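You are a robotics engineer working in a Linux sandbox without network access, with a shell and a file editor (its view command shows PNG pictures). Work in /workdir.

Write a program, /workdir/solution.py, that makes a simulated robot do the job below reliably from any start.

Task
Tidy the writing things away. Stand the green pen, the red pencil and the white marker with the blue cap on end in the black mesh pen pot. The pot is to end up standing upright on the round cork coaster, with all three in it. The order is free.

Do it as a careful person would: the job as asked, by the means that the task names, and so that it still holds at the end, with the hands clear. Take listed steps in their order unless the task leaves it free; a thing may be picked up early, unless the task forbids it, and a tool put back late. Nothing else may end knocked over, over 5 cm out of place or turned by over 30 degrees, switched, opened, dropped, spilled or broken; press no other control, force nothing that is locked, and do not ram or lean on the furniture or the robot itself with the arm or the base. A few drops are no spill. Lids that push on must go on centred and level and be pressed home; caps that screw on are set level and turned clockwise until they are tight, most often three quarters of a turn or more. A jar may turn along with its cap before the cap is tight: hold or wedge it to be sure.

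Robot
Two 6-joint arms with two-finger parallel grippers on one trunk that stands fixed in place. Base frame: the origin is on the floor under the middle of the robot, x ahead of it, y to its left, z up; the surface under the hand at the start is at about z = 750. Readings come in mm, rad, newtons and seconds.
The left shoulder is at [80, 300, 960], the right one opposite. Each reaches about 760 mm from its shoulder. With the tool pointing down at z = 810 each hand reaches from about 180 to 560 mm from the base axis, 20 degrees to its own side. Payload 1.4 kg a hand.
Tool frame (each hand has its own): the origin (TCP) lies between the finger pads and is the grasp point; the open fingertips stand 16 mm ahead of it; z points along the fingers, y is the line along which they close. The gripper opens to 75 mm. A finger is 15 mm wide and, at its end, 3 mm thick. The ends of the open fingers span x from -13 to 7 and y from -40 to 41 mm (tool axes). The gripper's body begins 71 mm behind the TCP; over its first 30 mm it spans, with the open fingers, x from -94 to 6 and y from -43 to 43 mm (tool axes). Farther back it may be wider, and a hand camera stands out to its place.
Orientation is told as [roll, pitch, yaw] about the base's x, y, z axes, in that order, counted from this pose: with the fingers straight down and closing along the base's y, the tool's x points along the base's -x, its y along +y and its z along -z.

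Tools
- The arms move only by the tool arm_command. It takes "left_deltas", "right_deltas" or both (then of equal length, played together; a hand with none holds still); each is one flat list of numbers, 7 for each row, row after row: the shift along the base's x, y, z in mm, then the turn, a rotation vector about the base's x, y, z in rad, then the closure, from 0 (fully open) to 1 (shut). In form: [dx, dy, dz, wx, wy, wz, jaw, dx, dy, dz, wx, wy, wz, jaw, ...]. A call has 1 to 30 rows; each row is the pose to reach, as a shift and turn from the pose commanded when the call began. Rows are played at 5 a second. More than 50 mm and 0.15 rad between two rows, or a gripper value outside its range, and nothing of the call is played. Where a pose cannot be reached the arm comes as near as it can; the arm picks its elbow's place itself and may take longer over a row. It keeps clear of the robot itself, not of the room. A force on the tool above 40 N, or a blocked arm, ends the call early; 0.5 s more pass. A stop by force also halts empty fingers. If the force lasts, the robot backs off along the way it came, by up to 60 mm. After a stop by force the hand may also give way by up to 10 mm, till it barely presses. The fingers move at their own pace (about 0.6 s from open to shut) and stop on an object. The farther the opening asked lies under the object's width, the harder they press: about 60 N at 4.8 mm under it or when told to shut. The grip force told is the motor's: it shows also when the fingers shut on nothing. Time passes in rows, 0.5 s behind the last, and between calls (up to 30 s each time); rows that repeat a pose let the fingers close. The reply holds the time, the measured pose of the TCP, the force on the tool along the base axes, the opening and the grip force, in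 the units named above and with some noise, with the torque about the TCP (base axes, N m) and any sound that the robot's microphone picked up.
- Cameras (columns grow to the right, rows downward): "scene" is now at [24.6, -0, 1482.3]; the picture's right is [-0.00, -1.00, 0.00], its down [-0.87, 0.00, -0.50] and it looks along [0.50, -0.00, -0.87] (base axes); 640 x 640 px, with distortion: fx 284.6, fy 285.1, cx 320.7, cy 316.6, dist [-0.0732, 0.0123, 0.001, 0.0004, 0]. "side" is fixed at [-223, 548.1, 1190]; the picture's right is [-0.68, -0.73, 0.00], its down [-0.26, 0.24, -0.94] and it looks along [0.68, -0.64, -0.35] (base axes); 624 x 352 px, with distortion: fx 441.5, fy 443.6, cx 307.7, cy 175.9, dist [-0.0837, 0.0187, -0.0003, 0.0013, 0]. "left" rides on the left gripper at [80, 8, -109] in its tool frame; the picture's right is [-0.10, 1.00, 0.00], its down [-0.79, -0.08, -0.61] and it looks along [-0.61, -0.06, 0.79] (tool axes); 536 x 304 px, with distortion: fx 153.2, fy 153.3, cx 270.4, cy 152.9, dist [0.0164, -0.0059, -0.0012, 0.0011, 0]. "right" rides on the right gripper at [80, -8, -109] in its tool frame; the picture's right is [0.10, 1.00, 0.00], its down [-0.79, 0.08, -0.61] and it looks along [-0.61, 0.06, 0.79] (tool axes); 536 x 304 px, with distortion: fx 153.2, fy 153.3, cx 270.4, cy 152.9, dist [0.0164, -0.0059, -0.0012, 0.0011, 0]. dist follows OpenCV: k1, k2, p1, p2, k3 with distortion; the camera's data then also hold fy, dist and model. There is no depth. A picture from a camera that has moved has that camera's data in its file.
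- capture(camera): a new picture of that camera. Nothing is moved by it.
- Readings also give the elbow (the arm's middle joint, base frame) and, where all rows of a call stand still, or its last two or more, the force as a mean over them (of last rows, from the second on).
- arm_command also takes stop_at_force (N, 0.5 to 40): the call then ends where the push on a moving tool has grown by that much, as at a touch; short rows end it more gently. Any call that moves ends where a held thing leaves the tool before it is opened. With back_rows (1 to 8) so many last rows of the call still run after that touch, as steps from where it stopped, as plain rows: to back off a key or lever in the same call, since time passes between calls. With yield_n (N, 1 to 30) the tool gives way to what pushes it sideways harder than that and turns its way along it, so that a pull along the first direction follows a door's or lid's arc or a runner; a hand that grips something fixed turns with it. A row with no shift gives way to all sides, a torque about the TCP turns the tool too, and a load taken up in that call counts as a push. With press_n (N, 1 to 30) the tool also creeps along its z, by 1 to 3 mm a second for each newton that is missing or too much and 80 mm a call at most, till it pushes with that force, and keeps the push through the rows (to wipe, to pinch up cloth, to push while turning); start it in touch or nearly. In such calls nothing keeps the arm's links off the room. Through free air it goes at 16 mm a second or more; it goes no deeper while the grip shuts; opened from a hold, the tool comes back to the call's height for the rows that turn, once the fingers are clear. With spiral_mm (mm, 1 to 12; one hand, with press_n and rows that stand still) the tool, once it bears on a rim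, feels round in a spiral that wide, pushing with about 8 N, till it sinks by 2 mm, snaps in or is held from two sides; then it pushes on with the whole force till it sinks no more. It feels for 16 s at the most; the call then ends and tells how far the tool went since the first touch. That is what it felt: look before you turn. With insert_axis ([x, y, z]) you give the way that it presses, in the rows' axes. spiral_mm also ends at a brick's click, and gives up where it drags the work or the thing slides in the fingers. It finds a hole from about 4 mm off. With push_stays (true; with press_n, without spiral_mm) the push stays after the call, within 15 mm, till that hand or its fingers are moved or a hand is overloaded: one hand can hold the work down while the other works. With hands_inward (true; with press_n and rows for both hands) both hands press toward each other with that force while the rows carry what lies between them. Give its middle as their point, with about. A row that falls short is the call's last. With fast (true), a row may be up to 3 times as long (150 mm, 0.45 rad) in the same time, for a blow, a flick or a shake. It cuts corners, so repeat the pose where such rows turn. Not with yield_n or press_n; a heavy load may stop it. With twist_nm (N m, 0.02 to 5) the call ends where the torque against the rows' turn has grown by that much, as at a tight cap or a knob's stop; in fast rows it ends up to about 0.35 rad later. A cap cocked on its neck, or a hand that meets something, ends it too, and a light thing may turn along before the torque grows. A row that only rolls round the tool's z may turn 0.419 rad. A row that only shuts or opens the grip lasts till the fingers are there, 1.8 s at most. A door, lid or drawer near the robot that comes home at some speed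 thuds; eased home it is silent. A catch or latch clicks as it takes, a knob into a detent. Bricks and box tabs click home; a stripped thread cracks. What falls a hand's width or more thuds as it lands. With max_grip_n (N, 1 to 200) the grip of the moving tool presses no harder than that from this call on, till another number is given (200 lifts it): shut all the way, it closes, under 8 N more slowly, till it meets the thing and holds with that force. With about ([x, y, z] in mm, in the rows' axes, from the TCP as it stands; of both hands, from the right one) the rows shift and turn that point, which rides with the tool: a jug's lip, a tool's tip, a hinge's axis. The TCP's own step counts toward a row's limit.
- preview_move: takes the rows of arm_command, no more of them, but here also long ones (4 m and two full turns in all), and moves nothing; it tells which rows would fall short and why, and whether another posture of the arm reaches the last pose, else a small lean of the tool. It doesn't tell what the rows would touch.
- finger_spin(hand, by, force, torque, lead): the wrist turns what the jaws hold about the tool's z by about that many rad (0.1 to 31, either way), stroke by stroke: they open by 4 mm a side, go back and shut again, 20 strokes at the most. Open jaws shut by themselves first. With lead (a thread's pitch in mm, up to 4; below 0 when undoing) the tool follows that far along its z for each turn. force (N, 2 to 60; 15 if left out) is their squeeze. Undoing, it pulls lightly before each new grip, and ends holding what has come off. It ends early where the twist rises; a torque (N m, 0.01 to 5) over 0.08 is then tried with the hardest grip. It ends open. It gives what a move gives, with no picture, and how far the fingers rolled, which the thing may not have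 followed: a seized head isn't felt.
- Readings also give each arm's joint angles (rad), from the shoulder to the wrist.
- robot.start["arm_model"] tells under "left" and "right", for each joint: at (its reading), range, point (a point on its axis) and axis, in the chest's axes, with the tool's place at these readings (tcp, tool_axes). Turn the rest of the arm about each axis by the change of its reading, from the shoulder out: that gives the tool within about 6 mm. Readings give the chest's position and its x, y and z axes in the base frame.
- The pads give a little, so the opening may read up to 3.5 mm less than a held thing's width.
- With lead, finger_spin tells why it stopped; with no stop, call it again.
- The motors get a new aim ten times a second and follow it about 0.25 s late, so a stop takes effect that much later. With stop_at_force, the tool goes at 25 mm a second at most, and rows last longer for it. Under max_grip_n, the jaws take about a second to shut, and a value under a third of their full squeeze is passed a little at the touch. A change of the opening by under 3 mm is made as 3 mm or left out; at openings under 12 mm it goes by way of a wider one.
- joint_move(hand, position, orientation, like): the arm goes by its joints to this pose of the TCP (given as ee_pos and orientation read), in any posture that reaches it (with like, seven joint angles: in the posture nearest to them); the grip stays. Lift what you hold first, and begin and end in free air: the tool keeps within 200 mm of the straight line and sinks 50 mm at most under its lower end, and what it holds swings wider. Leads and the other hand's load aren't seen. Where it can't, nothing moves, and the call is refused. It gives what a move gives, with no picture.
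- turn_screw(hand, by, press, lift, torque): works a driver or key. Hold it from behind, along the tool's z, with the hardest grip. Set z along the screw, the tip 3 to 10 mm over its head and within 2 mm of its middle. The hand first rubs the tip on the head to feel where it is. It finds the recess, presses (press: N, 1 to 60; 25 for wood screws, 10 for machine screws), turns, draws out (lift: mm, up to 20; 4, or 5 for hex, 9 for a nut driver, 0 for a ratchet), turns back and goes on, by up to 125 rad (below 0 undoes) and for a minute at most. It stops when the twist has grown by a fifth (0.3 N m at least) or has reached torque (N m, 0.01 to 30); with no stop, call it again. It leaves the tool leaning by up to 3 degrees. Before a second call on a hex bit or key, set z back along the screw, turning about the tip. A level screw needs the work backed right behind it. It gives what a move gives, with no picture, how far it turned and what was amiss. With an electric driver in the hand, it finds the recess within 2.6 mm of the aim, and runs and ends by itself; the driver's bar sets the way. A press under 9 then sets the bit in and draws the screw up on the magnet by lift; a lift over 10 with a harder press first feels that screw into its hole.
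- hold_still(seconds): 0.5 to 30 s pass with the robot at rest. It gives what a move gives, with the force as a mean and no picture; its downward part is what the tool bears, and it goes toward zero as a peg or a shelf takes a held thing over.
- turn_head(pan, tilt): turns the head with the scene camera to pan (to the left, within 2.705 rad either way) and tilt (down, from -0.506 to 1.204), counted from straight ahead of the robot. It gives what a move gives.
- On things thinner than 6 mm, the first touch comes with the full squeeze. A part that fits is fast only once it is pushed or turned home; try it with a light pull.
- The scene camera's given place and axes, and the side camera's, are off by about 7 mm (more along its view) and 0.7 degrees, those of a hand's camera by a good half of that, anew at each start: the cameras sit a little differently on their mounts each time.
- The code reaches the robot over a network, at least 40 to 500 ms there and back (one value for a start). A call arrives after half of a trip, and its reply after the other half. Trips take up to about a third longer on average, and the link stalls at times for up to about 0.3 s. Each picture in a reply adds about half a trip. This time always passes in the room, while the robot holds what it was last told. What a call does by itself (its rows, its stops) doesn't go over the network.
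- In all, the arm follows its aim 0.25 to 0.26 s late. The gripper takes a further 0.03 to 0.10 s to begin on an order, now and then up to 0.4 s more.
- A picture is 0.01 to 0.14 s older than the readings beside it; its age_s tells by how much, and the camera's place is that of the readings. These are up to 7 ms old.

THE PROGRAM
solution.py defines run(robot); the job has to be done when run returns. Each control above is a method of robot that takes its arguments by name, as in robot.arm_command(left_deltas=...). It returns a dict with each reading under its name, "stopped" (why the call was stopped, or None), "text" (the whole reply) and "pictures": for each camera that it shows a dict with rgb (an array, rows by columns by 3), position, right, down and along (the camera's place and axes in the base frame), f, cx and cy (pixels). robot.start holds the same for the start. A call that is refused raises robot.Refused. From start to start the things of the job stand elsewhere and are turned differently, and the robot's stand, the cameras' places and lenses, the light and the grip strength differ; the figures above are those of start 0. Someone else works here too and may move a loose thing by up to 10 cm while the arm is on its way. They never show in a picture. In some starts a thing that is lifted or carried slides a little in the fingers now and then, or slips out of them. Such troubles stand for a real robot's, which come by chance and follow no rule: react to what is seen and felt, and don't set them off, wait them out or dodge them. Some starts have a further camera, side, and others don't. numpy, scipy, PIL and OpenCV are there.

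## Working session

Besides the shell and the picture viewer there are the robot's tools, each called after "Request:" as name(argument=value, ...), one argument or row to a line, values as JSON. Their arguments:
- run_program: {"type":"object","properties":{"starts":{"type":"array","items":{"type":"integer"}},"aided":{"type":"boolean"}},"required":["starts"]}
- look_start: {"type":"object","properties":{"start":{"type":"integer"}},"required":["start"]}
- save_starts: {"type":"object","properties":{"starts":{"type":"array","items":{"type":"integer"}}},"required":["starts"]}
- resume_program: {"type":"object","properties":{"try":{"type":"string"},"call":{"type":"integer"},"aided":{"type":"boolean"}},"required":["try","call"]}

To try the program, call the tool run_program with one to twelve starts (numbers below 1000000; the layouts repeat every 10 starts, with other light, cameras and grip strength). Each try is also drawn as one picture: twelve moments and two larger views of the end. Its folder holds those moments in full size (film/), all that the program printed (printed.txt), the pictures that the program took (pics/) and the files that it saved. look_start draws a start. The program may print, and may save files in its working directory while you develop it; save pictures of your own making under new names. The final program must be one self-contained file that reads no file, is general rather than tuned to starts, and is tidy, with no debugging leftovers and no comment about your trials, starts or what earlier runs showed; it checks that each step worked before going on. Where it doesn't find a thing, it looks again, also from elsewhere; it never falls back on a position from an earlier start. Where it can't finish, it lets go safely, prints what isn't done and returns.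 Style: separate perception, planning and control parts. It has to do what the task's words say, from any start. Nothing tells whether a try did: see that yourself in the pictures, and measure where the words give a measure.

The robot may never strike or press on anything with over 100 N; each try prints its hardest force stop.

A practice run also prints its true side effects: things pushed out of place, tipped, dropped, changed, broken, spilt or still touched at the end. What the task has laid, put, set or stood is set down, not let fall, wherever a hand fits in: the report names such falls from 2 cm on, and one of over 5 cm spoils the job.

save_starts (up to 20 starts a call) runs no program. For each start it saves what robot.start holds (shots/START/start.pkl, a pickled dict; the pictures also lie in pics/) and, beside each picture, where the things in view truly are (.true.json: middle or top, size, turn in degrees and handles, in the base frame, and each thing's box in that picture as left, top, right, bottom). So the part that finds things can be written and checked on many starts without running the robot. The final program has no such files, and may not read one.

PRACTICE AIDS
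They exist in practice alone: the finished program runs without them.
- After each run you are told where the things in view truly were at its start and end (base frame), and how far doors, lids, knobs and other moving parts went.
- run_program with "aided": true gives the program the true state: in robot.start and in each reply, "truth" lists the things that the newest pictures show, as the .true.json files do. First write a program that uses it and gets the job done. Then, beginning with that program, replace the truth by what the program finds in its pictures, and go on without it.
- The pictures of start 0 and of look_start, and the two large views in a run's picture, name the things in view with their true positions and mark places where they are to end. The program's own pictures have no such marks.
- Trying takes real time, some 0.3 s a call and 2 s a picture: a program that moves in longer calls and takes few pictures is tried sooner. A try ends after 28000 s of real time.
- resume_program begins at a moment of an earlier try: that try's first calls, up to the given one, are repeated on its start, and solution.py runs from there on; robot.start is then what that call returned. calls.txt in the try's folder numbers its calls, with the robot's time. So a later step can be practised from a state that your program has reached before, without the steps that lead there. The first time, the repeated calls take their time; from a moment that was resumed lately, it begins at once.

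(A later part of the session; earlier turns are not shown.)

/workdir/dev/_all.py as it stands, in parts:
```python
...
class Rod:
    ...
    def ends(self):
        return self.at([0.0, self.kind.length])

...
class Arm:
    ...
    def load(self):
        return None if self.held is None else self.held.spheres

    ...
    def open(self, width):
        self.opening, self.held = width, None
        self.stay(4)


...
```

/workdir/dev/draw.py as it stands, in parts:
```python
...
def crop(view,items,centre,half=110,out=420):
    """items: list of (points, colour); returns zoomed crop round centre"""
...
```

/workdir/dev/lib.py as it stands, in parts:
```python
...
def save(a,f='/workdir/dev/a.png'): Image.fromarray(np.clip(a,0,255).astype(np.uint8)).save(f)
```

Request:
run_program(
  starts=[100,101,102,103,104,105,106,107,108,109],
  aided=false,
)

```text
start 100: the program ran to its end; ended at 348 s after 156 calls; force stops 0; side effects: none; picture: runs/019_start100/film.png
truly, at the start (base frame, mm): pencil middle [371.0, -96.0, 754.0], turned -65.0 degrees; pen pot middle [546.0, 120.0, 799.0], turned 89.0 degrees; pen middle [341.0, 214.0, 755.0], turned -96.0 degrees; marker pen middle [426.0, 228.0, 759.0], turned 119.0 degrees; coaster middle [507.0, -149.0, 753.0], turned 166.0 degrees; microfibre cloth middle [433.0, -382.0, 751.0], its own corners [[335.0, -298.0, 751.0], [348.0, -475.0, 751.0], [525.0, -463.0, 751.0], [512.0, -287.0, 751.0]], 100% lying open; forward arrow key middle [719.0, 329.0, 776.0], slid to -0.0 (shut 0.0, open 3.0); down arrow key middle [719.0, 348.0, 776.0], slid to -0.0 (shut 0.0, open 3.0); foam windscreen middle [710.0, 375.0, 1011.0], turned -88.0 degrees; back arrow key middle [719.0, 367.0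, 776.0], slid to -0.0 (shut 0.0, open 3.0); fn key middle [719.0, 396.0, 776.0], slid to -0.0 (shut 0.0, open 3.0); microphone middle [737.0, 379.0, 953.0], turned to -0.0 degrees (shut 0.0, open -45.0); menu key middle [719.0, 420.0, 776.0], slid to -0.0 (shut 0.0, open 3.0); up arrow key middle [738.0, 348.0, 778.0], slid to -0.0 (shut 0.0, open 3.0); second shift key middle [738.0, 387.0, 778.0], slid to -0.0 (shut 0.0, open 3.0); second alt key middle [719.0, 444.0, 776.0], slid to -0.0 (shut 0.0, open 3.0)
truly, at the end (base frame, mm): pencil middle [512.0, -131.0, 832.0], turned -135.0 degrees; pen pot middle [509.0, -150.0, 805.0], turned 37.0 degrees; pen middle [522.0, -157.0, 819.0], turned -143.0 degrees; marker pen middle [516.0, -145.0, 824.0], turned 44.0 degrees; coaster middle [507.0, -149.0, 753.0], turned 166.0 degrees; microfibre cloth middle [433.0, -382.0, 751.0], its own corners [[335.0, -298.0, 751.0], [348.0, -475.0, 751.0], [525.0, -463.0, 751.0], [512.0, -287.0, 751.0]], 100% lying open; foam windscreen middle [710.0, 375.0, 1011.0], turned -88.0 degrees
truly, parts that move: forward arrow key slides from 0 (shut) to 3 (open) mm: -0 at the start, -0 to -0 on the way, -0 at the end; down arrow key slides from 0 (shut) to 3 (open) mm: -0 at the start, -0 to -0 on the way, -0 at the end; back arrow key slides from 0 (shut) to 3 (open) mm: -0 at the start, -0 to -0 on the way, -0 at the end; fn key slides from 0 (shut) to 3 (open) mm: -0 at the start, -0 to -0 on the way, -0 at the end; microphone turns from 0 (shut) to -45 (open) degrees: -0 at the start, -0 to -0 on the way, -0 at the end; menu key slides from 0 (shut) to 3 (open) mm: -0 at the start, -0 to -0 on the way, -0 at the end; up arrow key slides from 0 (shut) to 3 (open) mm: -0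 at the start, -0 to -0 on the way, -0 at the end; second shift key slides from 0 (shut) to 3 (open) mm: -0 at the start, -0 to -0 on the way, -0 at the end
Done: all three stand in the pot, the pot on the coaster.

start 101: the program ran to its end; ended at 335 s after 158 calls; force stops 0; side effects: none; picture: runs/019_start101/film.png
truly, at the start (base frame, mm): pencil middle [354.0, -206.0, 754.0], turned 10.0 degrees; pen pot middle [468.0, 88.0, 799.0], turned 165.0 degrees; pen middle [349.0, 159.0, 755.0], turned 177.0 degrees; marker pen middle [463.0, 297.0, 759.0], turned -15.0 degrees; coaster middle [446.0, -99.0, 753.0], turned -103.0 degrees; microfibre cloth middle [383.0, -382.0, 751.0], its own corners [[285.0, -298.0, 751.0], [298.0, -475.0, 751.0], [475.0, -463.0, 751.0], [462.0, -287.0, 751.0]], 100% lying open; forward arrow key middle [669.0, 329.0, 776.0], slid to -0.0 (shut 0.0, open 3.0); down arrow key middle [669.0, 348.0, 776.0], slid to -0.0 (shut 0.0, open 3.0); back arrow key middle [669.0, 367.0, 776.0], slid to -0.0 (shut 0.0, open 3.0); foam windscreen middle [660.0, 375.0, 1011.0], turned -88.0 degrees; microphone middle [687.0, 379.0, 953.0], turned to -0.0 degrees (shut 0.0, open -45.0); fn key middle [669.0, 396.0, 776.0], slid to -0.0 (shut 0.0, open 3.0); up arrow key middle [688.0, 348.0, 778.0], slid to -0.0 (shut 0.0, open 3.0); menu key middle [669.0, 420.0, 776.0], slid to -0.0 (shut 0.0, open 3.0); second shift key middle [688.0, 387.0, 778.0], slid to -0.0 (shut 0.0, open 3.0); second alt key middle [669.0, 444.0, 776.0], slid to -0.0 (shut 0.0, open 3.0)
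truly, at the end (base frame, mm): pencil middle [454.0, -81.0, 832.0], turned 53.0 degrees; pen pot middle [448.0, -97.0, 805.0], turned 155.0 degrees; pen middle [459.0, -91.0, 820.0], turned -33.0 degrees; marker pen middle [448.0, -107.0, 821.0], turned 47.0 degrees; coaster middle [446.0, -100.0, 753.0], turned -103.0 degrees; microfibre cloth middle [383.0, -382.0, 751.0], its own corners [[285.0, -298.0, 751.0], [298.0, -475.0, 751.0], [475.0, -463.0, 751.0], [462.0, -287.0, 751.0]], 100% lying open; foam windscreen middle [660.0, 375.0, 1011.0], turned -88.0 degrees; microphone middle [687.0, 379.0, 953.0], turned to -0.0 degrees (shut 0.0, open -45.0); forward arrow key middle [669.0, 329.0, 776.0], slid to -0.0 (shut 0.0, open 3.0); down arrow key middle [669.0, 348.0, 776.0], slid to -0.0 (shut 0.0, open 3.0); back arrow key middle [669.0, 367.0, 776.0], slid to -0.0 (shut 0.0, open 3.0); fn key middle [669.0, 396.0, 776.0], slid to -0.0 (shut 0.0, open 3.0); menu key middle [669.0, 420.0, 776.0], slid to -0.0 (shut 0.0, open 3.0)
truly, parts that move: forward arrow key slides from 0 (shut) to 3 (open) mm: -0 at the start, -0 to -0 on the way, -0 at the end; down arrow key slides from 0 (shut) to 3 (open) mm: -0 at the start, -0 to -0 on the way, -0 at the end; back arrow key slides from 0 (shut) to 3 (open) mm: -0 at the start, -0 to -0 on the way, -0 at the end; microphone turns from 0 (shut) to -45 (open) degrees: -0 at the start, -0 to -0 on the way, -0 at the end; fn key slides from 0 (shut) to 3 (open) mm: -0 at the start, -0 to -0 on the way, -0 at the end; up arrow key slides from 0 (shut) to 3 (open) mm: -0 at the start, -0 to -0 on the way, -0 at the end; menu key slides from 0 (shut) to 3 (open) mm: -0 at the start, -0 to -0 on the way, -0 at the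 end; second shift key slides from 0 (shut) to 3 (open) mm: -0 at the start, -0 to -0 on the way, -0 at the end
Trying again: the marker is not where it was
Done: all three stand in the pot, the pot on the coaster.

start 102: the program ran to its end; ended at 452 s after 183 calls; force stops 0; side effects: none; picture: runs/019_start102/film.png
truly, at the start (base frame, mm): pencil middle [453.0, -184.0, 754.0], turned -37.0 degrees; pen pot middle [479.0, -2.0, 799.0], turned -164.0 degrees; pen middle [479.0, 299.0, 755.0], turned -90.0 degrees; marker pen middle [560.0, 225.0, 759.0], turned 107.0 degrees; coaster middle [613.0, -177.0, 753.0], turned 147.0 degrees; microfibre cloth middle [533.0, -432.0, 751.0], its own corners [[435.0, -348.0, 751.0], [448.0, -525.0, 751.0], [625.0, -513.0, 751.0], [612.0, -337.0, 751.0]], 100% lying open; foam windscreen middle [810.0, 325.0, 1011.0], turned -88.0 degrees; down arrow key middle [819.0, 298.0, 776.0], slid to -0.0 (shut 0.0, open 3.0); back arrow key middle [819.0, 317.0, 776.0], slid to -0.0 (shut 0.0, open 3.0); forward arrow key middle [819.0, 279.0, 776.0], slid to -0.0 (shut 0.0, open 3.0); fn key middle [819.0, 346.0, 776.0], slid to -0.0 (shut 0.0, open 3.0); menu key middle [819.0, 370.0, 776.0], slid to -0.0 (shut 0.0, open 3.0); second alt key middle [819.0, 394.0, 776.0], slid to -0.0 (shut 0.0, open 3.0); microphone middle [837.0, 329.0, 953.0], turned to -0.0 degrees (shut 0.0, open -45.0)
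truly, at the end (base frame, mm): pencil middle [635.0, -173.0, 835.0], turned -40.0 degrees; pen pot middle [612.0, -177.0, 805.0], turned 139.0 degrees; pen middle [605.0, -182.0, 819.0], turned -22.0 degrees; marker pen middle [610.0, -168.0, 821.0], turned 156.0 degrees; coaster middle [614.0, -177.0, 753.0], turned 147.0 degrees; microfibre cloth middle [533.0, -432.0, 751.0], its own corners [[435.0, -348.0, 751.0], [448.0, -525.0, 751.0], [625.0, -513.0, 751.0], [612.0, -337.0, 751.0]], 100% lying open
truly, parts that move: down arrow key slides from 0 (shut) to 3 (open) mm: -0 at the start, -0 to -0 on the way, -0 at the end; back arrow key slides from 0 (shut) to 3 (open) mm: -0 at the start, -0 to -0 on the way, -0 at the end; forward arrow key slides from 0 (shut) to 3 (open) mm: -0 at the start, -0 to -0 on the way, -0 at the end; fn key slides from 0 (shut) to 3 (open) mm: -0 at the start, -0 to -0 on the way, -0 at the end; menu key slides from 0 (shut) to 3 (open) mm: -0 at the start, -0 to -0 on the way, -0 at the end; second alt key slides from 0 (shut) to 3 (open) mm: -0 at the start, -0 to -0 on the way, -0 at the end; microphone turns from 0 (shut) to -45 (open) degrees: -0 at the start, -0 to -0 on the way, -0 at the end; up arrow key slides from 0 (shut) to 3 (open) mm: -0 at the start, -0 to -0 on the way, -0 at the end
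Trying again: the marker is not where it was
Done: all three stand in the pot, the pot on the coaster.

start 103: the program ran to its end; ended at 324 s after 153 calls; force stops 0; side effects: none; picture: runs/019_start103/film.png
truly, at the start (base frame, mm): pencil middle [572.0, -168.0, 754.0], turned -80.0 degrees; pen pot middle [430.0, -10.0, 799.0], turned -120.0 degrees; pen middle [359.0, 126.0, 755.0], turned 103.0 degrees; marker pen middle [444.0, 219.0, 759.0], turned -60.0 degrees; coaster middle [522.0, 95.0, 753.0], turned 150.0 degrees; forward arrow key middle [453.0, 423.0, 776.0], slid to -0.0 (shut 0.0, open 3.0); down arrow key middle [439.0, 436.0, 776.0], slid to -0.0 (shut 0.0, open 3.0); microphone middle [430.0, 471.0, 953.0], turned to -0.0 degrees (shut 0.0, open -45.0); back arrow key middle [426.0, 450.0, 776.0], slid to -0.0 (shut 0.0, open 3.0); up arrow key middle [453.0, 450.0, 778.0], slid to -0.0 (shut 0.0, open 3.0); foam windscreen middle [414.0, 449.0, 1011.0], turned -43.0 degrees; fn key middle [405.0, 470.0, 776.0], slid to -0.0 (shut 0.0, open 3.0); second shift key middle [425.0, 477.0, 778.0], slid to -0.0 (shut 0.0, open 3.0); menu key middle [388.0, 487.0, 776.0], slid to -0.0 (shut 0.0, open 3.0); pgdn key middle [495.0, 466.0, 781.0], slid to -0.0 (shut 0.0, open 3.0); enter key middle [442.0, 487.0, 780.0], slid to -0.0 (shut 0.0, open 3.0)
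truly, at the end (base frame, mm): pencil middle [523.0, 118.0, 833.0], turned -137.0 degrees; pen pot middle [523.0, 97.0, 805.0], turned -110.0 degrees; pen middle [532.0, 92.0, 819.0], turned 25.0 degrees; marker pen middle [531.0, 106.0, 825.0], turned 17.0 degrees; coaster middle [522.0, 95.0, 753.0], turned 150.0 degrees; foam windscreen middle [414.0, 449.0, 1011.0], turned -43.0 degrees; microphone middle [430.0, 471.0, 953.0], turned to -0.0 degrees (shut 0.0, open -45.0); back arrow key middle [426.0, 450.0, 776.0], slid to -0.0 (shut 0.0, open 3.0); down arrow key middle [439.0, 436.0, 776.0], slid to -0.0 (shut 0.0, open 3.0); fn key middle [405.0, 470.0, 776.0], slid to -0.0 (shut 0.0, open 3.0); forward arrow key middle [453.0, 423.0, 776.0], slid to -0.0 (shut 0.0, open 3.0); menu key middle [388.0, 487.0, 776.0], slid to -0.0 (shut 0.0, open 3.0); second alt key middle [371.0, 504.0, 776.0], slid to -0.0 (shut 0.0, open 3.0); up arrow key middle [453.0, 450.0, 778.0], slid to -0.0 (shut 0.0, open 3.0); second shift key middle [425.0, 477.0, 778.0], slid to -0.0 (shut 0.0, open 3.0); slash key middle [400.0, 502.0, 778.0], slid to -0.0 (shut 0.0, open 3.0)
truly, parts that move: forward arrow key slides from 0 (shut) to 3 (open) mm: -0 at the start, -0 to -0 on the way, -0 at the end; down arrow key slides from 0 (shut) to 3 (open) mm: -0 at the start, -0 to -0 on the way, -0 at the end; microphone turns from 0 (shut) to -45 (open) degrees: -0 at the start, -0 to -0 on the way, -0 at the end; back arrow key slides from 0 (shut) to 3 (open) mm: -0 at the start, -0 to -0 on the way, -0 at the end; up arrow key slides from 0 (shut) to 3 (open) mm: -0 at the start, -0 to -0 on the way, -0 at the end; fn key slides from 0 (shut) to 3 (open) mm: -0 at the start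, -0 to -0 on the way, -0 at the end; second shift key slides from 0 (shut) to 3 (open) mm: -0 at the start, -0 to -0 on the way, -0 at the end; menu key slides from 0 (shut) to 3 (open) mm: -0 at the start, -0 to -0 on the way, -0 at the end
Done: all three stand in the pot, the pot on the coaster.

start 104: the program ran to its end; ended at 348 s after 152 calls; force stops 0; side effects: none; picture: runs/019_start104/film.png
truly, at the start (base frame, mm): pencil middle [445.0, -219.0, 754.0], turned -100.0 degrees; pen pot middle [396.0, -29.0, 799.0], turned 74.0 degrees; pen middle [525.0, 224.0, 755.0], turned 11.0 degrees; marker pen middle [520.0, 56.0, 759.0], turned 52.0 degrees; coaster middle [539.0, -157.0, 753.0], turned 8.0 degrees; microfibre cloth middle [483.0, -432.0, 751.0], its own corners [[385.0, -348.0, 751.0], [398.0, -525.0, 751.0], [575.0, -513.0, 751.0], [562.0, -337.0, 751.0]], 100% lying open; side monitor power button middle [683.0, -491.0, 817.0], slid to -0.0 (shut 0.0, open 2.0); foam windscreen middle [760.0, 325.0, 1011.0], turned -88.0 degrees; down arrow key middle [769.0, 298.0, 776.0], slid to -0.0 (shut 0.0, open 3.0); back arrow key middle [769.0, 317.0, 776.0], slid to -0.0 (shut 0.0, open 3.0); forward arrow key middle [769.0, 279.0, 776.0], slid to -0.0 (shut 0.0, open 3.0); fn key middle [769.0, 346.0, 776.0], slid to -0.0 (shut 0.0, open 3.0); menu key middle [769.0, 370.0, 776.0], slid to -0.0 (shut 0.0, open 3.0); microphone middle [787.0, 329.0, 953.0], turned to -0.0 degrees (shut 0.0, open -45.0); second alt key middle [769.0, 394.0, 776.0], slid to -0.0 (shut 0.0, open 3.0); up arrow key middle [788.0, 298.0, 778.0], slid to -0.0 (shut 0.0, open 3.0)
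truly, at the end (base frame, mm): pencil middle [534.0, -137.0, 834.0], turned 56.0 degrees; pen pot middle [537.0, -159.0, 805.0], turned 84.0 degrees; pen middle [545.0, -169.0, 820.0], turned 61.0 degrees; marker pen middle [531.0, -162.0, 821.0], turned -121.0 degrees; coaster middle [539.0, -157.0, 753.0], turned 8.0 degrees; microfibre cloth middle [483.0, -432.0, 751.0], its own corners [[385.0, -348.0, 751.0], [398.0, -525.0, 751.0], [575.0, -513.0, 751.0], [562.0, -337.0, 751.0]], 100% lying open
truly, parts that move: side monitor power button slides from 0 (shut) to 2 (open) mm: -0 at the start, -0 to -0 on the way, -0 at the end; down arrow key slides from 0 (shut) to 3 (open) mm: -0 at the start, -0 to -0 on the way, -0 at the end; back arrow key slides from 0 (shut) to 3 (open) mm: -0 at the start, -0 to -0 on the way, -0 at the end; forward arrow key slides from 0 (shut) to 3 (open) mm: -0 at the start, -0 to -0 on the way, -0 at the end; fn key slides from 0 (shut) to 3 (open) mm: -0 at the start, -0 to -0 on the way, -0 at the end; menu key slides from 0 (shut) to 3 (open) mm: -0 at the start, -0 to -0 on the way, -0 at the end; microphone turns from 0 (shut) to -45 (open) degrees: -0 at the start, -0 to -0 on the way, -0 at the end; second alt key slides from 0 (shut) to 3 (open) mm: -0 at the start, -0 to -0 on the way, -0 at the end
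Trying again: the fingers do not fit round the marker
Done: all three stand in the pot, the pot on the coaster.

start 105: the program ran to its end; ended at 346 s after 168 calls; force stops 0; side effects: none; picture: runs/019_start105/film.png
truly, at the start (base frame, mm): pencil middle [314.0, -138.0, 754.0], turned -45.0 degrees; pen pot middle [401.0, 81.0, 799.0], turned -15.0 degrees; pen middle [304.0, 140.0, 755.0], turned -99.0 degrees; marker pen middle [494.0, 133.0, 759.0], turned -82.0 degrees; coaster middle [465.0, -193.0, 753.0], turned -156.0 degrees; microfibre cloth middle [383.0, -432.0, 751.0], its own corners [[285.0, -348.0, 751.0], [298.0, -525.0, 751.0], [475.0, -513.0, 751.0], [462.0, -337.0, 751.0]], 100% lying open; down arrow key middle [669.0, 298.0, 776.0], slid to -0.0 (shut 0.0, open 3.0); foam windscreen middle [660.0, 325.0, 1011.0], turned -88.0 degrees; back arrow key middle [669.0, 317.0, 776.0], slid to -0.0 (shut 0.0, open 3.0); forward arrow key middle [669.0, 279.0, 776.0], slid to -0.0 (shut 0.0, open 3.0); fn key middle [669.0, 346.0, 776.0], slid to -0.0 (shut 0.0, open 3.0); microphone middle [687.0, 329.0, 953.0], turned to -0.0 degrees (shut 0.0, open -45.0); menu key middle [669.0, 370.0, 776.0], slid to -0.0 (shut 0.0, open 3.0); second alt key middle [669.0, 394.0, 776.0], slid to -0.0 (shut 0.0, open 3.0); up arrow key middle [688.0, 298.0, 778.0], slid to -0.0 (shut 0.0, open 3.0); second shift key middle [688.0, 337.0, 778.0], slid to -0.0 (shut 0.0, open 3.0)
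truly, at the end (base frame, mm): pencil middle [454.0, -181.0, 831.0], turned -71.0 degrees; pen pot middle [465.0, -193.0, 805.0], turned -7.0 degrees; pen middle [483.0, -187.0, 823.0], turned -53.0 degrees; marker pen middle [474.0, -203.0, 824.0], turned 99.0 degrees; coaster middle [465.0, -193.0, 753.0], turned -156.0 degrees; microfibre cloth middle [383.0, -432.0, 751.0], its own corners [[285.0, -348.0, 751.0], [298.0, -525.0, 751.0], [475.0, -513.0, 751.0], [462.0, -337.0, 751.0]], 100% lying open; foam windscreen middle [660.0, 325.0, 1011.0], turned -88.0 degrees; microphone middle [687.0, 329.0, 953.0], turned to -0.0 degrees (shut 0.0, open -45.0); back arrow key middle [669.0, 317.0, 776.0], slid to -0.0 (shut 0.0, open 3.0); down arrow key middle [669.0, 298.0, 776.0], slid to -0.0 (shut 0.0, open 3.0); forward arrow key middle [669.0, 279.0, 776.0], slid to -0.0 (shut 0.0, open 3.0); fn key middle [669.0, 346.0, 776.0], slid to -0.0 (shut 0.0, open 3.0); menu key middle [669.0, 370.0, 776.0], slid to -0.0 (shut 0.0, open 3.0); second alt key middle [669.0, 394.0, 776.0], slid to -0.0 (shut 0.0, open 3.0)
truly, parts that move: down arrow key slides from 0 (shut) to 3 (open) mm: -0 at the start, -0 to -0 on the way, -0 at the end; back arrow key slides from 0 (shut) to 3 (open) mm: -0 at the start, -0 to -0 on the way, -0 at the end; forward arrow key slides from 0 (shut) to 3 (open) mm: -0 at the start, -0 to -0 on the way, -0 at the end; fn key slides from 0 (shut) to 3 (open) mm: -0 at the start, -0 to -0 on the way, -0 at the end; microphone turns from 0 (shut) to -45 (open) degrees: -0 at the start, -0 to -0 on the way, -0 at the end; menu key slides from 0 (shut) to 3 (open) mm: -0 at the start, -0 to -0 on the way, -0 at the end; second alt key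 slides from 0 (shut) to 3 (open) mm: -0 at the start, -0 to -0 on the way, -0 at the end; up arrow key slides from 0 (shut) to 3 (open) mm: -0 at the start, -0 to -0 on the way, -0 at the end
Trying again: the marker is not where it was
Trying again: the left arm was stopped: stopped in row 6 (left hand): the held thing left the tool; the commanded pose is now the measured one
Done: all three stand in the pot, the pot on the coaster.

start 106: the program ran to its end; ended at 268 s after 138 calls; force stops 0; side effects: none; picture: runs/019_start106/film.png
truly, at the start (base frame, mm): pencil middle [422.0, -128.0, 754.0], turned 54.0 degrees; pen pot middle [421.0, 54.0, 799.0], turned 165.0 degrees; pen middle [438.0, 150.0, 755.0], turned -10.0 degrees; marker pen middle [572.0, 325.0, 759.0], turned -20.0 degrees; coaster middle [575.0, -150.0, 753.0], turned 39.0 degrees; microfibre cloth middle [483.0, -432.0, 751.0], its own corners [[385.0, -348.0, 751.0], [398.0, -525.0, 751.0], [575.0, -513.0, 751.0], [562.0, -337.0, 751.0]], 100% lying open; foam windscreen middle [760.0, 325.0, 1011.0], turned -88.0 degrees; down arrow key middle [769.0, 298.0, 776.0], slid to -0.0 (shut 0.0, open 3.0); back arrow key middle [769.0, 317.0, 776.0], slid to -0.0 (shut 0.0, open 3.0); forward arrow key middle [769.0, 279.0, 776.0], slid to -0.0 (shut 0.0, open 3.0); fn key middle [769.0, 346.0, 776.0], slid to -0.0 (shut 0.0, open 3.0); menu key middle [769.0, 370.0, 776.0], slid to -0.0 (shut 0.0, open 3.0); microphone middle [787.0, 329.0, 953.0], turned to -0.0 degrees (shut 0.0, open -45.0); second alt key middle [769.0, 394.0, 776.0], slid to -0.0 (shut 0.0, open 3.0); second shift key middle [788.0, 337.0, 778.0], slid to -0.0 (shut 0.0, open 3.0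); space key middle [768.0, 465.0, 777.0], slid to -0.0 (shut 0.0, open 3.0)
truly, at the end (base frame, mm): pencil middle [595.0, -152.0, 833.0], turned -38.0 degrees; pen pot middle [576.0, -150.0, 805.0], turned 173.0 degrees; pen middle [563.0, -162.0, 821.0], turned -71.0 degrees; marker pen middle [576.0, -156.0, 826.0], turned 4.0 degrees; coaster middle [575.0, -150.0, 753.0], turned 39.0 degrees; microfibre cloth middle [483.0, -432.0, 751.0], its own corners [[385.0, -348.0, 751.0], [398.0, -525.0, 751.0], [575.0, -513.0, 751.0], [562.0, -337.0, 751.0]], 100% lying open
truly, parts that move: down arrow key slides from 0 (shut) to 3 (open) mm: -0 at the start, -0 to -0 on the way, -0 at the end; back arrow key slides from 0 (shut) to 3 (open) mm: -0 at the start, -0 to -0 on the way, -0 at the end; forward arrow key slides from 0 (shut) to 3 (open) mm: -0 at the start, -0 to -0 on the way, -0 at the end; fn key slides from 0 (shut) to 3 (open) mm: -0 at the start, -0 to -0 on the way, -0 at the end; menu key slides from 0 (shut) to 3 (open) mm: -0 at the start, -0 to -0 on the way, -0 at the end; microphone turns from 0 (shut) to -45 (open) degrees: -0 at the start, -0 to -0 on the way, -0 at the end; second alt key slides from 0 (shut) to 3 (open) mm: -0 at the start, -0 to -0 on the way, -0 at the end; second shift key slides from 0 (shut) to 3 (open) mm: -0 at the start, -0 to -0 on the way, -0 at the end
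Done: all three stand in the pot, the pot on the coaster.

start 107: the program ran to its end; ended at 298 s after 150 calls; force stops 0; side effects: none; picture: runs/019_start107/film.png
truly, at the start (base frame, mm): pencil middle [344.0, -162.0, 754.0], turned 105.0 degrees; pen pot middle [302.0, 82.0, 799.0], turned -92.0 degrees; pen middle [306.0, 224.0, 755.0], turned -108.0 degrees; marker pen middle [424.0, 330.0, 759.0], turned 31.0 degrees; coaster middle [464.0, -116.0, 753.0], turned -31.0 degrees; microfibre cloth middle [383.0, -382.0, 751.0], its own corners [[285.0, -298.0, 751.0], [298.0, -475.0, 751.0], [475.0, -463.0, 751.0], [462.0, -287.0, 751.0]], 100% lying open; forward arrow key middle [669.0, 329.0, 776.0], slid to -0.0 (shut 0.0, open 3.0); down arrow key middle [669.0, 348.0, 776.0], slid to -0.0 (shut 0.0, open 3.0); foam windscreen middle [660.0, 375.0, 1011.0], turned -88.0 degrees; back arrow key middle [669.0, 367.0, 776.0], slid to -0.0 (shut 0.0, open 3.0); microphone middle [687.0, 379.0, 953.0], turned to -0.0 degrees (shut 0.0, open -45.0); fn key middle [669.0, 396.0, 776.0], slid to -0.0 (shut 0.0, open 3.0); up arrow key middle [688.0, 348.0, 778.0], slid to -0.0 (shut 0.0, open 3.0); menu key middle [669.0, 420.0, 776.0], slid to -0.0 (shut 0.0, open 3.0); second shift key middle [688.0, 387.0, 778.0], slid to -0.0 (shut 0.0, open 3.0); second alt key middle [669.0, 444.0, 776.0], slid to -0.0 (shut 0.0, open 3.0)
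truly, at the end (base frame, mm): pencil middle [472.0, -93.0, 834.0], turned 130.0 degrees; pen pot middle [470.0, -116.0, 805.0], turned -82.0 degrees; pen middle [464.0, -126.0, 820.0], turned 124.0 degrees; marker pen middle [475.0, -119.0, 822.0], turned -59.0 degrees; coaster middle [464.0, -116.0, 753.0], turned -31.0 degrees; microfibre cloth middle [383.0, -382.0, 751.0], its own corners [[285.0, -298.0, 751.0], [298.0, -475.0, 751.0], [475.0, -463.0, 751.0], [462.0, -287.0, 751.0]], 100% lying open; foam windscreen middle [660.0, 375.0, 1011.0], turned -88.0 degrees; microphone middle [687.0, 379.0, 953.0], turned to -0.0 degrees (shut 0.0, open -45.0); forward arrow key middle [669.0, 329.0, 776.0], slid to -0.0 (shut 0.0, open 3.0); down arrow key middle [669.0, 348.0, 776.0], slid to -0.0 (shut 0.0, open 3.0); back arrow key middle [669.0, 367.0, 776.0], slid to -0.0 (shut 0.0, open 3.0); fn key middle [669.0, 396.0, 776.0], slid to -0.0 (shut 0.0, open 3.0)
truly, parts that move: forward arrow key slides from 0 (shut) to 3 (open) mm: -0 at the start, -0 to -0 on the way, -0 at the end; down arrow key slides from 0 (shut) to 3 (open) mm: -0 at the start, -0 to -0 on the way, -0 at the end; back arrow key slides from 0 (shut) to 3 (open) mm: -0 at the start, -0 to -0 on the way, -0 at the end; microphone turns from 0 (shut) to -45 (open) degrees: -0 at the start, -0 to -0 on the way, -0 at the end; fn key slides from 0 (shut) to 3 (open) mm: -0 at the start, -0 to -0 on the way, -0 at the end; up arrow key slides from 0 (shut) to 3 (open) mm: -0 at the start, -0 to -0 on the way, -0 at the end; menu key slides from 0 (shut) to 3 (open) mm: -0 at the start, -0 to -0 on the way, -0 at the end; second shift key slides from 0 (shut) to 3 (open) mm: -0 at the start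, -0 to -0 on the way, -0 at the end
Trying again: the marker is not where it was
Done: all three stand in the pot, the pot on the coaster.

start 108: the program ran to its end; ended at 329 s after 144 calls; force stops 0; side effects: none; picture: runs/019_start108/film.png
truly, at the start (base frame, mm): pencil middle [350.0, -97.0, 754.0], turned -44.0 degrees; pen pot middle [321.0, 65.0, 799.0], turned 18.0 degrees; pen middle [269.0, 218.0, 755.0], turned 98.0 degrees; marker pen middle [420.0, 222.0, 759.0], turned -51.0 degrees; coaster middle [474.0, 48.0, 753.0], turned -102.0 degrees; microfibre cloth middle [383.0, -382.0, 751.0], its own corners [[285.0, -298.0, 751.0], [298.0, -475.0, 751.0], [475.0, -463.0, 751.0], [462.0, -287.0, 751.0]], 100% lying open; forward arrow key middle [669.0, 329.0, 776.0], slid to -0.0 (shut 0.0, open 3.0); down arrow key middle [669.0, 348.0, 776.0], slid to -0.0 (shut 0.0, open 3.0); foam windscreen middle [660.0, 375.0, 1011.0], turned -88.0 degrees; back arrow key middle [669.0, 367.0, 776.0], slid to -0.0 (shut 0.0, open 3.0); microphone middle [687.0, 379.0, 953.0], turned to -0.0 degrees (shut 0.0, open -45.0); fn key middle [669.0, 396.0, 776.0], slid to -0.0 (shut 0.0, open 3.0); up arrow key middle [688.0, 348.0, 778.0], slid to -0.0 (shut 0.0, open 3.0); menu key middle [669.0, 420.0, 776.0], slid to -0.0 (shut 0.0, open 3.0); second shift key middle [688.0, 387.0, 778.0], slid to -0.0 (shut 0.0, open 3.0); second alt key middle [669.0, 444.0, 776.0], slid to -0.0 (shut 0.0, open 3.0)
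truly, at the end (base frame, mm): pencil middle [493.0, 59.0, 834.0], turned 76.0 degrees; pen pot middle [476.0, 47.0, 805.0], turned 31.0 degrees; pen middle [469.0, 35.0, 821.0], turned -54.0 degrees; marker pen middle [479.0, 57.0, 823.0], turned -102.0 degrees; coaster middle [474.0, 48.0, 753.0], turned -103.0 degrees; microfibre cloth middle [383.0, -382.0, 751.0], its own corners [[285.0, -298.0, 751.0], [298.0, -475.0, 751.0], [475.0, -463.0, 751.0], [462.0, -287.0, 751.0]], 100% lying open; foam windscreen middle [660.0, 375.0, 1011.0], turned -88.0 degrees; microphone middle [687.0, 379.0, 953.0], turned to -0.0 degrees (shut 0.0, open -45.0)
truly, parts that move: forward arrow key slides from 0 (shut) to 3 (open) mm: -0 at the start, -0 to -0 on the way, -0 at the end; down arrow key slides from 0 (shut) to 3 (open) mm: -0 at the start, -0 to -0 on the way, -0 at the end; back arrow key slides from 0 (shut) to 3 (open) mm: -0 at the start, -0 to -0 on the way, -0 at the end; microphone turns from 0 (shut) to -45 (open) degrees: -0 at the start, -0 to -0 on the way, -0 at the end; fn key slides from 0 (shut) to 3 (open) mm: -0 at the start, -0 to -0 on the way, -0 at the end; up arrow key slides from 0 (shut) to 3 (open) mm: -0 at the start, -0 to -0 on the way, -0 at the end; menu key slides from 0 (shut) to 3 (open) mm: -0 at the start, -0 to -0 on the way, -0 at the end; second shift key slides from 0 (shut) to 3 (open) mm: -0 at the start, -0 to -0 on the way, -0 at the end
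Done: all three stand in the pot, the pot on the coaster.

start 109: the program ran to its end; ended at 301 s after 150 calls; force stops 0; side effects: none; picture: runs/019_start109/film.png
truly, at the start (base frame, mm): pencil middle [417.0, -224.0, 754.0], turned 170.0 degrees; pen pot middle [519.0, 48.0, 799.0], turned 6.0 degrees; pen middle [389.0, 300.0, 755.0], turned 69.0 degrees; marker pen middle [564.0, 284.0, 759.0], turned 117.0 degrees; coaster middle [556.0, -93.0, 753.0], turned 163.0 degrees; microfibre cloth middle [483.0, -432.0, 751.0], its own corners [[385.0, -348.0, 751.0], [398.0, -525.0, 751.0], [575.0, -513.0, 751.0], [562.0, -337.0, 751.0]], 100% lying open; foam windscreen middle [760.0, 325.0, 1011.0], turned -88.0 degrees; down arrow key middle [769.0, 298.0, 776.0], slid to -0.0 (shut 0.0, open 3.0); back arrow key middle [769.0, 317.0, 776.0], slid to -0.0 (shut 0.0, open 3.0); forward arrow key middle [769.0, 279.0, 776.0], slid to -0.0 (shut 0.0, open 3.0); fn key middle [769.0, 346.0, 776.0], slid to -0.0 (shut 0.0, open 3.0); menu key middle [769.0, 370.0, 776.0], slid to -0.0 (shut 0.0, open 3.0); microphone middle [787.0, 329.0, 953.0], turned to -0.0 degrees (shut 0.0, open -45.0); second alt key middle [769.0, 394.0, 776.0], slid to -0.0 (shut 0.0, open 3.0); up arrow key middle [788.0, 298.0, 778.0], slid to -0.0 (shut 0.0, open 3.0); second shift key middle [788.0, 337.0, 778.0], slid to -0.0 (shut 0.0, open 3.0)
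truly, at the end (base frame, mm): pencil middle [576.0, -94.0, 831.0], turned 151.0 degrees; pen pot middle [558.0, -95.0, 805.0], turned 15.0 degrees; pen middle [561.0, -121.0, 829.0], turned 141.0 degrees; marker pen middle [564.0, -105.0, 823.0], turned -41.0 degrees; coaster middle [556.0, -93.0, 753.0], turned 163.0 degrees; microfibre cloth middle [483.0, -432.0, 751.0], its own corners [[385.0, -348.0, 751.0], [398.0, -525.0, 751.0], [575.0, -513.0, 751.0], [562.0, -337.0, 751.0]], 100% lying open
truly, parts that move: down arrow key slides from 0 (shut) to 3 (open) mm: -0 at the start, -0 to -0 on the way, -0 at the end; back arrow key slides from 0 (shut) to 3 (open) mm: -0 at the start, -0 to -0 on the way, -0 at the end; forward arrow key slides from 0 (shut) to 3 (open) mm: -0 at the start, -0 to -0 on the way, -0 at the end; fn key slides from 0 (shut) to 3 (open) mm: -0 at the start, -0 to -0 on the way, -0 at the end; menu key slides from 0 (shut) to 3 (open) mm: -0 at the start, -0 to -0 on the way, -0 at the end; microphone turns from 0 (shut) to -45 (open) degrees: -0 at the start, -0 to -0 on the way, -0 at the end; second alt key slides from 0 (shut) to 3 (open) mm: -0 at the start, -0 to -0 on the way, -0 at the end; up arrow key slides from 0 (shut) to 3 (open) mm: -0 at the start, -0 to -0 on the way, -0 at the end
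Done: all three stand in the pot, the pot on the coaster.
```

View /workdir/runs/019_start109/film.png

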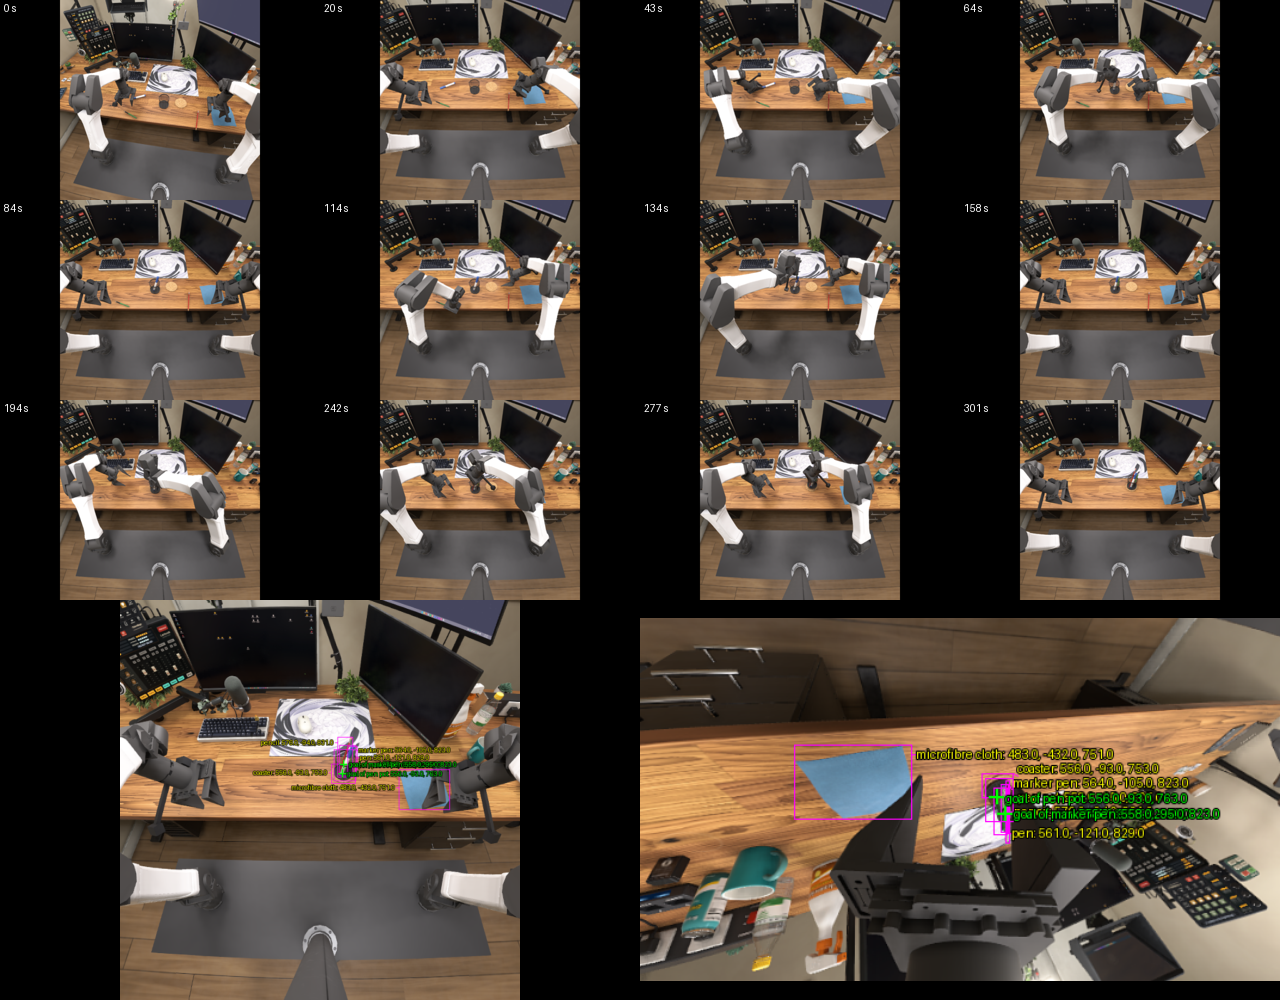

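View /workdir/runs/019_start105/film.png

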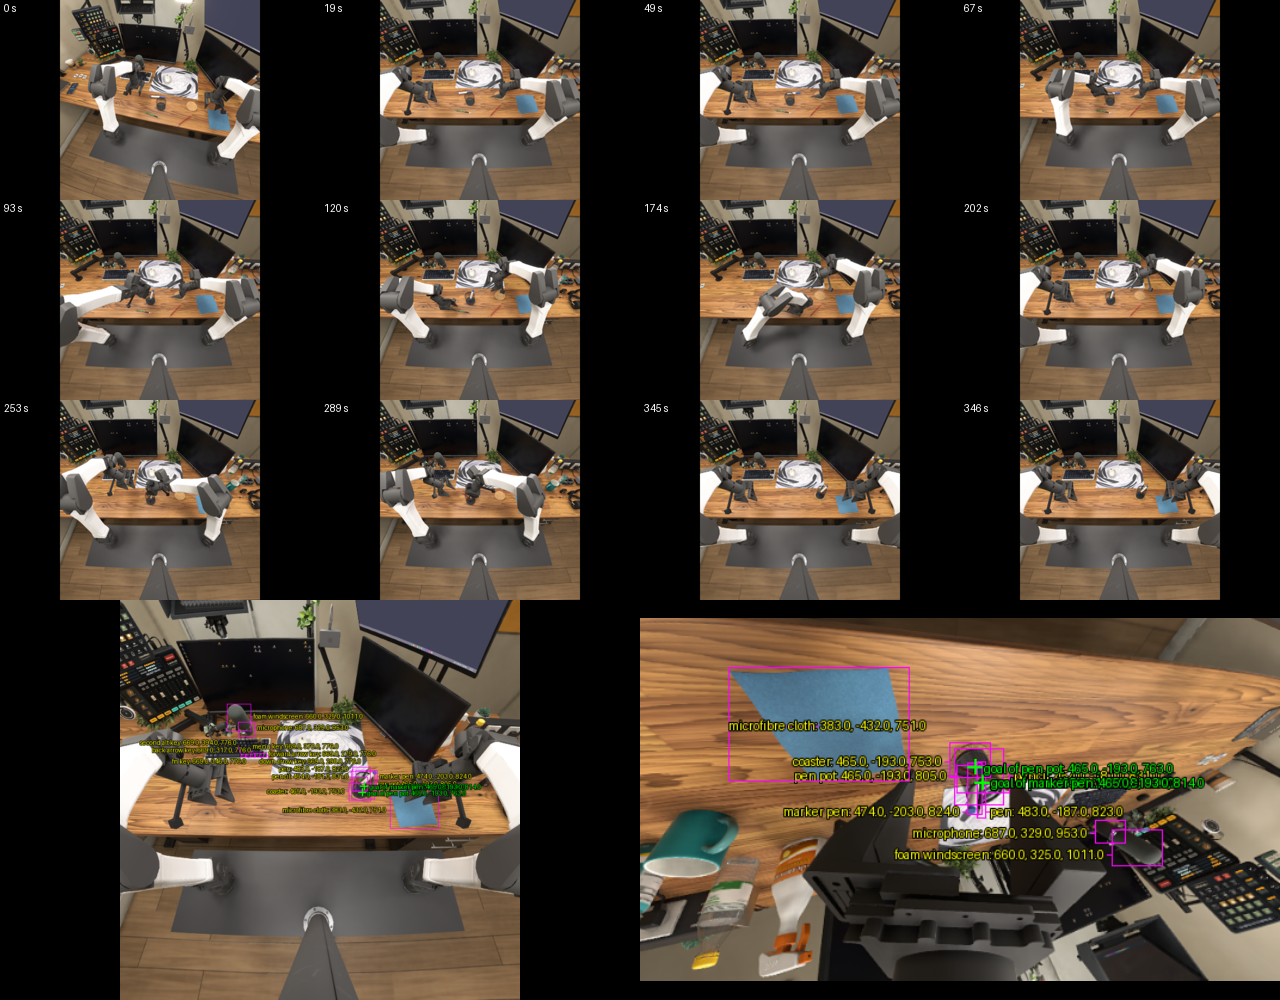

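```bash
cd /workdir && ls runs/019_start109 runs/019_start109/film; ls runs/019_start109/pics | tail -12; sed -n 140,263p src/a_base.py
```

```text
runs/019_start109:
calls.txt
film
film.png
pics
printed.txt
solution.py

runs/019_start109/film:
00_0s.png
01_20s.png
02_43s.png
03_64s.png
04_84s.png
05_114s.png
06_134s.png
07_158s.png
08_194s.png
09_242s.png
10_277s.png
11_301s.png
159_right.json
159_right.png
160_left.json
160_left.png
161_scene.json
161_scene.png
170_scene.json
170_scene.png
171_left.json
171_left.png
172_right.json
172_right.png
        """Shifted by step[:3] and turned about its own place by step[3:], in the base's axes."""
        return Pose(self.p + step[:3], turn(step[3:]) @ self.R)

    def step_to(self, other):
        return np.concatenate([other.p - self.p, rotvec(other.R @ self.R.T)])


# ======================================================================
# The things of the job
# ======================================================================

DESK_Z = 750.0
POT_RADIUS, POT_INSIDE, POT_HEIGHT, POT_FLOOR = 40.0, 36.5, 98.0, 3.0
COASTER_RADIUS, COASTER_HEIGHT = 50.0, 6.0


@dataclass(frozen=True)
class Kind:
    """A writing thing.  Bands are (colour, from, to, radius, weight), counted from its back end."""
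    name: str
    length: float
    radius: float
    bands: tuple
    grips: tuple


MARKER = Kind("marker", 135, 9.0, (("blue", 0, 8, 7.5, 1.5), ("white", 8, 87, 8.3, 0.6),
                                   ("blue", 89, 135, 9.0, 1.5)), (16, 119))
PEN = Kind("pen", 142, 5.0, (("green", 9.5, 57.5, 4.8, 1.2), ("green", 61, 90.5, 4.8, 1.2),
                             ("dark", 90.5, 122.5, 4.8, 0.5)), (22, 116))
PENCIL = Kind("pencil", 172, 4.0, (("red", 24.5, 160, 3.8, 0.7), ("reddish", 0, 160, 3.8, 0.7),
                                   ("pink", 0, 10.5, 3.8, 1.2), ("white", 10.5, 24.5, 3.8, 1.2)), (36, 140))
KINDS = (MARKER, PEN, PENCIL)


@dataclass(frozen=True)
class Rod:
    """A writing thing in place: its back end and the direction toward its front end."""
    kind: Kind
    back: np.ndarray
    axis: np.ndarray

    def at(self, s):
        return self.back + np.multiply.outer(s, self.axis)

    @property
    def ends(self):
        return self.at([0.0, self.kind.length])

    @property
    def middle(self):
        return self.at(self.kind.length / 2)

    @property
    def station(self):
        """Of a rod in a tool frame: how far from its back end the fingers have it."""
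        return -self.back @ self.axis

    @property
    def spheres(self):
        radius = self.kind.radius
        return spheres(self.at(np.linspace(radius / 2, self.kind.length - radius / 2, 20)), radius)

    def distance(self, points):
        """How far points are from its middle line, seen from above."""
        return segment_distance(points[..., :2], *self.ends[:, :2])

    def moved(self, pose):
        return Rod(self.kind, pose.apply(self.back), pose.R @ self.axis)

    def shifted(self, shift):
        return Rod(self.kind, self.back + shift, self.axis)


def pot_spheres(pot):
    levels = np.array([POT_HEIGHT - 2, 84, 70, 56, 42, 28, 15, 4])
    return spheres(pot + circle(POT_RADIUS - 2, 28) + levels[:, None, None] * UP, 2.5)


@dataclass
class Scene:
    """What is known of the desk.

    The pot is given by the middle of its underside, the coaster by that of its top.
    Presumed names the things that did not show, and are taken to be hidden in or under the pot as before.
    """
    pot: np.ndarray = None
    coaster: np.ndarray = None
    lying: dict = field(default_factory=dict)
    potted: dict = field(default_factory=dict)
    presumed: set = field(default_factory=set)

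    def missing(self):
        found = {"pot": self.pot is not None, "coaster": self.coaster is not None}
        found.update({kind.name: kind in self.lying or kind in self.potted for kind in KINDS})
        return [name for name in found if not found[name]]

    def off_centre(self):
        return norm(self.pot[:2] - self.coaster[:2])

    def ground(self, places):
        """The level at which the pot would stand at these places."""
        if self.coaster is None:
            return np.full(np.shape(places)[:-1], DESK_Z)
        return DESK_Z + COASTER_HEIGHT * ramp(norm(places[..., :2] - self.coaster[:2]), 92, 48)

    def room_for_pot(self, places):
        """How far the pot would be from the nearest lying rod at these places."""
        gaps = [rod.distance(places) - rod.kind.radius - POT_RADIUS for rod in self.lying.values()]
        return np.min([np.full(np.shape(places)[:-1], 100.0)] + gaps, 0)

    def move_pot(self, place):
        self.potted = {kind: rod.shifted(place - self.pot) for kind, rod in self.potted.items()}
        self.pot = place

    def obstacles(self, without=()):
        """The things as spheres, but for the rods or the "pot" named, and a coaster under such a lying rod."""
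        parts = [np.empty((0, 4))] + [rod.spheres for kind, rod in self.lying.items() if kind not in without]
        taken = [rod for kind, rod in self.lying.items() if kind in without]
        if self.coaster is not None and all(rod.distance(self.coaster) > COASTER_RADIUS + 5 for rod in taken):
            parts.append(spheres(self.coaster - 3 * UP + np.r_[circle(47, 28), circle(25, 8)], 3))
        if self.pot is not None and "pot" not in without:
            parts += [pot_spheres(self.pot)] + [rod.spheres for kind, rod in self.potted.items() if kind not in without]
        return np.concatenate(parts)
```

```bash
cd /workdir && cat > dev/ends.py <<'EOF'
import sys,glob,json,re,numpy as np,cv2
from PIL import Image,ImageDraw
runs=sorted(glob.glob(f'/workdir/runs/{sys.argv[1]}_start*'))
coasters=json.loads(sys.argv[2])
tiles=[]
for r,c in zip(runs,coasters):
    row=[]
    for cam in ('scene','left','right'):
        f=sorted(glob.glob(f'{r}/pics/*_{cam}.png'))[-1]
        j=json.load(open(f[:-4]+'.json'))
        im=Image.open(f).convert('RGB')
        R=np.array([j['right'],j['down'],j['along']]); p=np.array(j['position'])
        q=R@(np.array([c[0],c[1],825.])-p)
        fx=j.get('f',j.get('fx'))
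        u,v=j['cx']+fx*q[0]/q[2],j['cy']+fx*q[1]/q[2]
        h=(105 if cam=='scene' else 150)*fx/q[2]
        t=im.crop((int(u-h),int(v-h),int(u+h),int(v+h))).resize((210,210),Image.LANCZOS)
        if cam!='scene': t=t.rotate(180)
        ImageDraw.Draw(t).text((3,3),r.split('start')[-1]+' '+cam,fill=(255,255,0))
        row.append(np.array(t))
    tiles.append(np.hstack(row))
if len(tiles)%2: tiles.append(np.zeros_like(tiles[0]))
Image.fromarray(np.vstack([np.hstack(tiles[i:i+2]) for i in range(0,len(tiles),2)])).save('/workdir/dev/ends.png')
EOF
cat runs/019_start109/pics/170_scene.json | head -c 600; python3 dev/ends.py 019 "[[507,-149],[446,-100],[614,-177],[522,95],[539,-157],[465,-193],[575,-150],[464,-116],[474,48],[556,-93]]"
```

```text
{"position": [24.4, -0.1, 1482.1], "right": [-0.0016, -1.0, 0.0], "down": [-0.8684, 0.0014, -0.4958], "along": [0.4958, -0.0008, -0.8684], "f": 335.9, "cx": 320.7, "cy": 316.6, "fy": 336.5, "dist": [-0.0732, 0.0123, 0.001, 0.0004, 0], "model": "radial", "age_s": 0.046}
```

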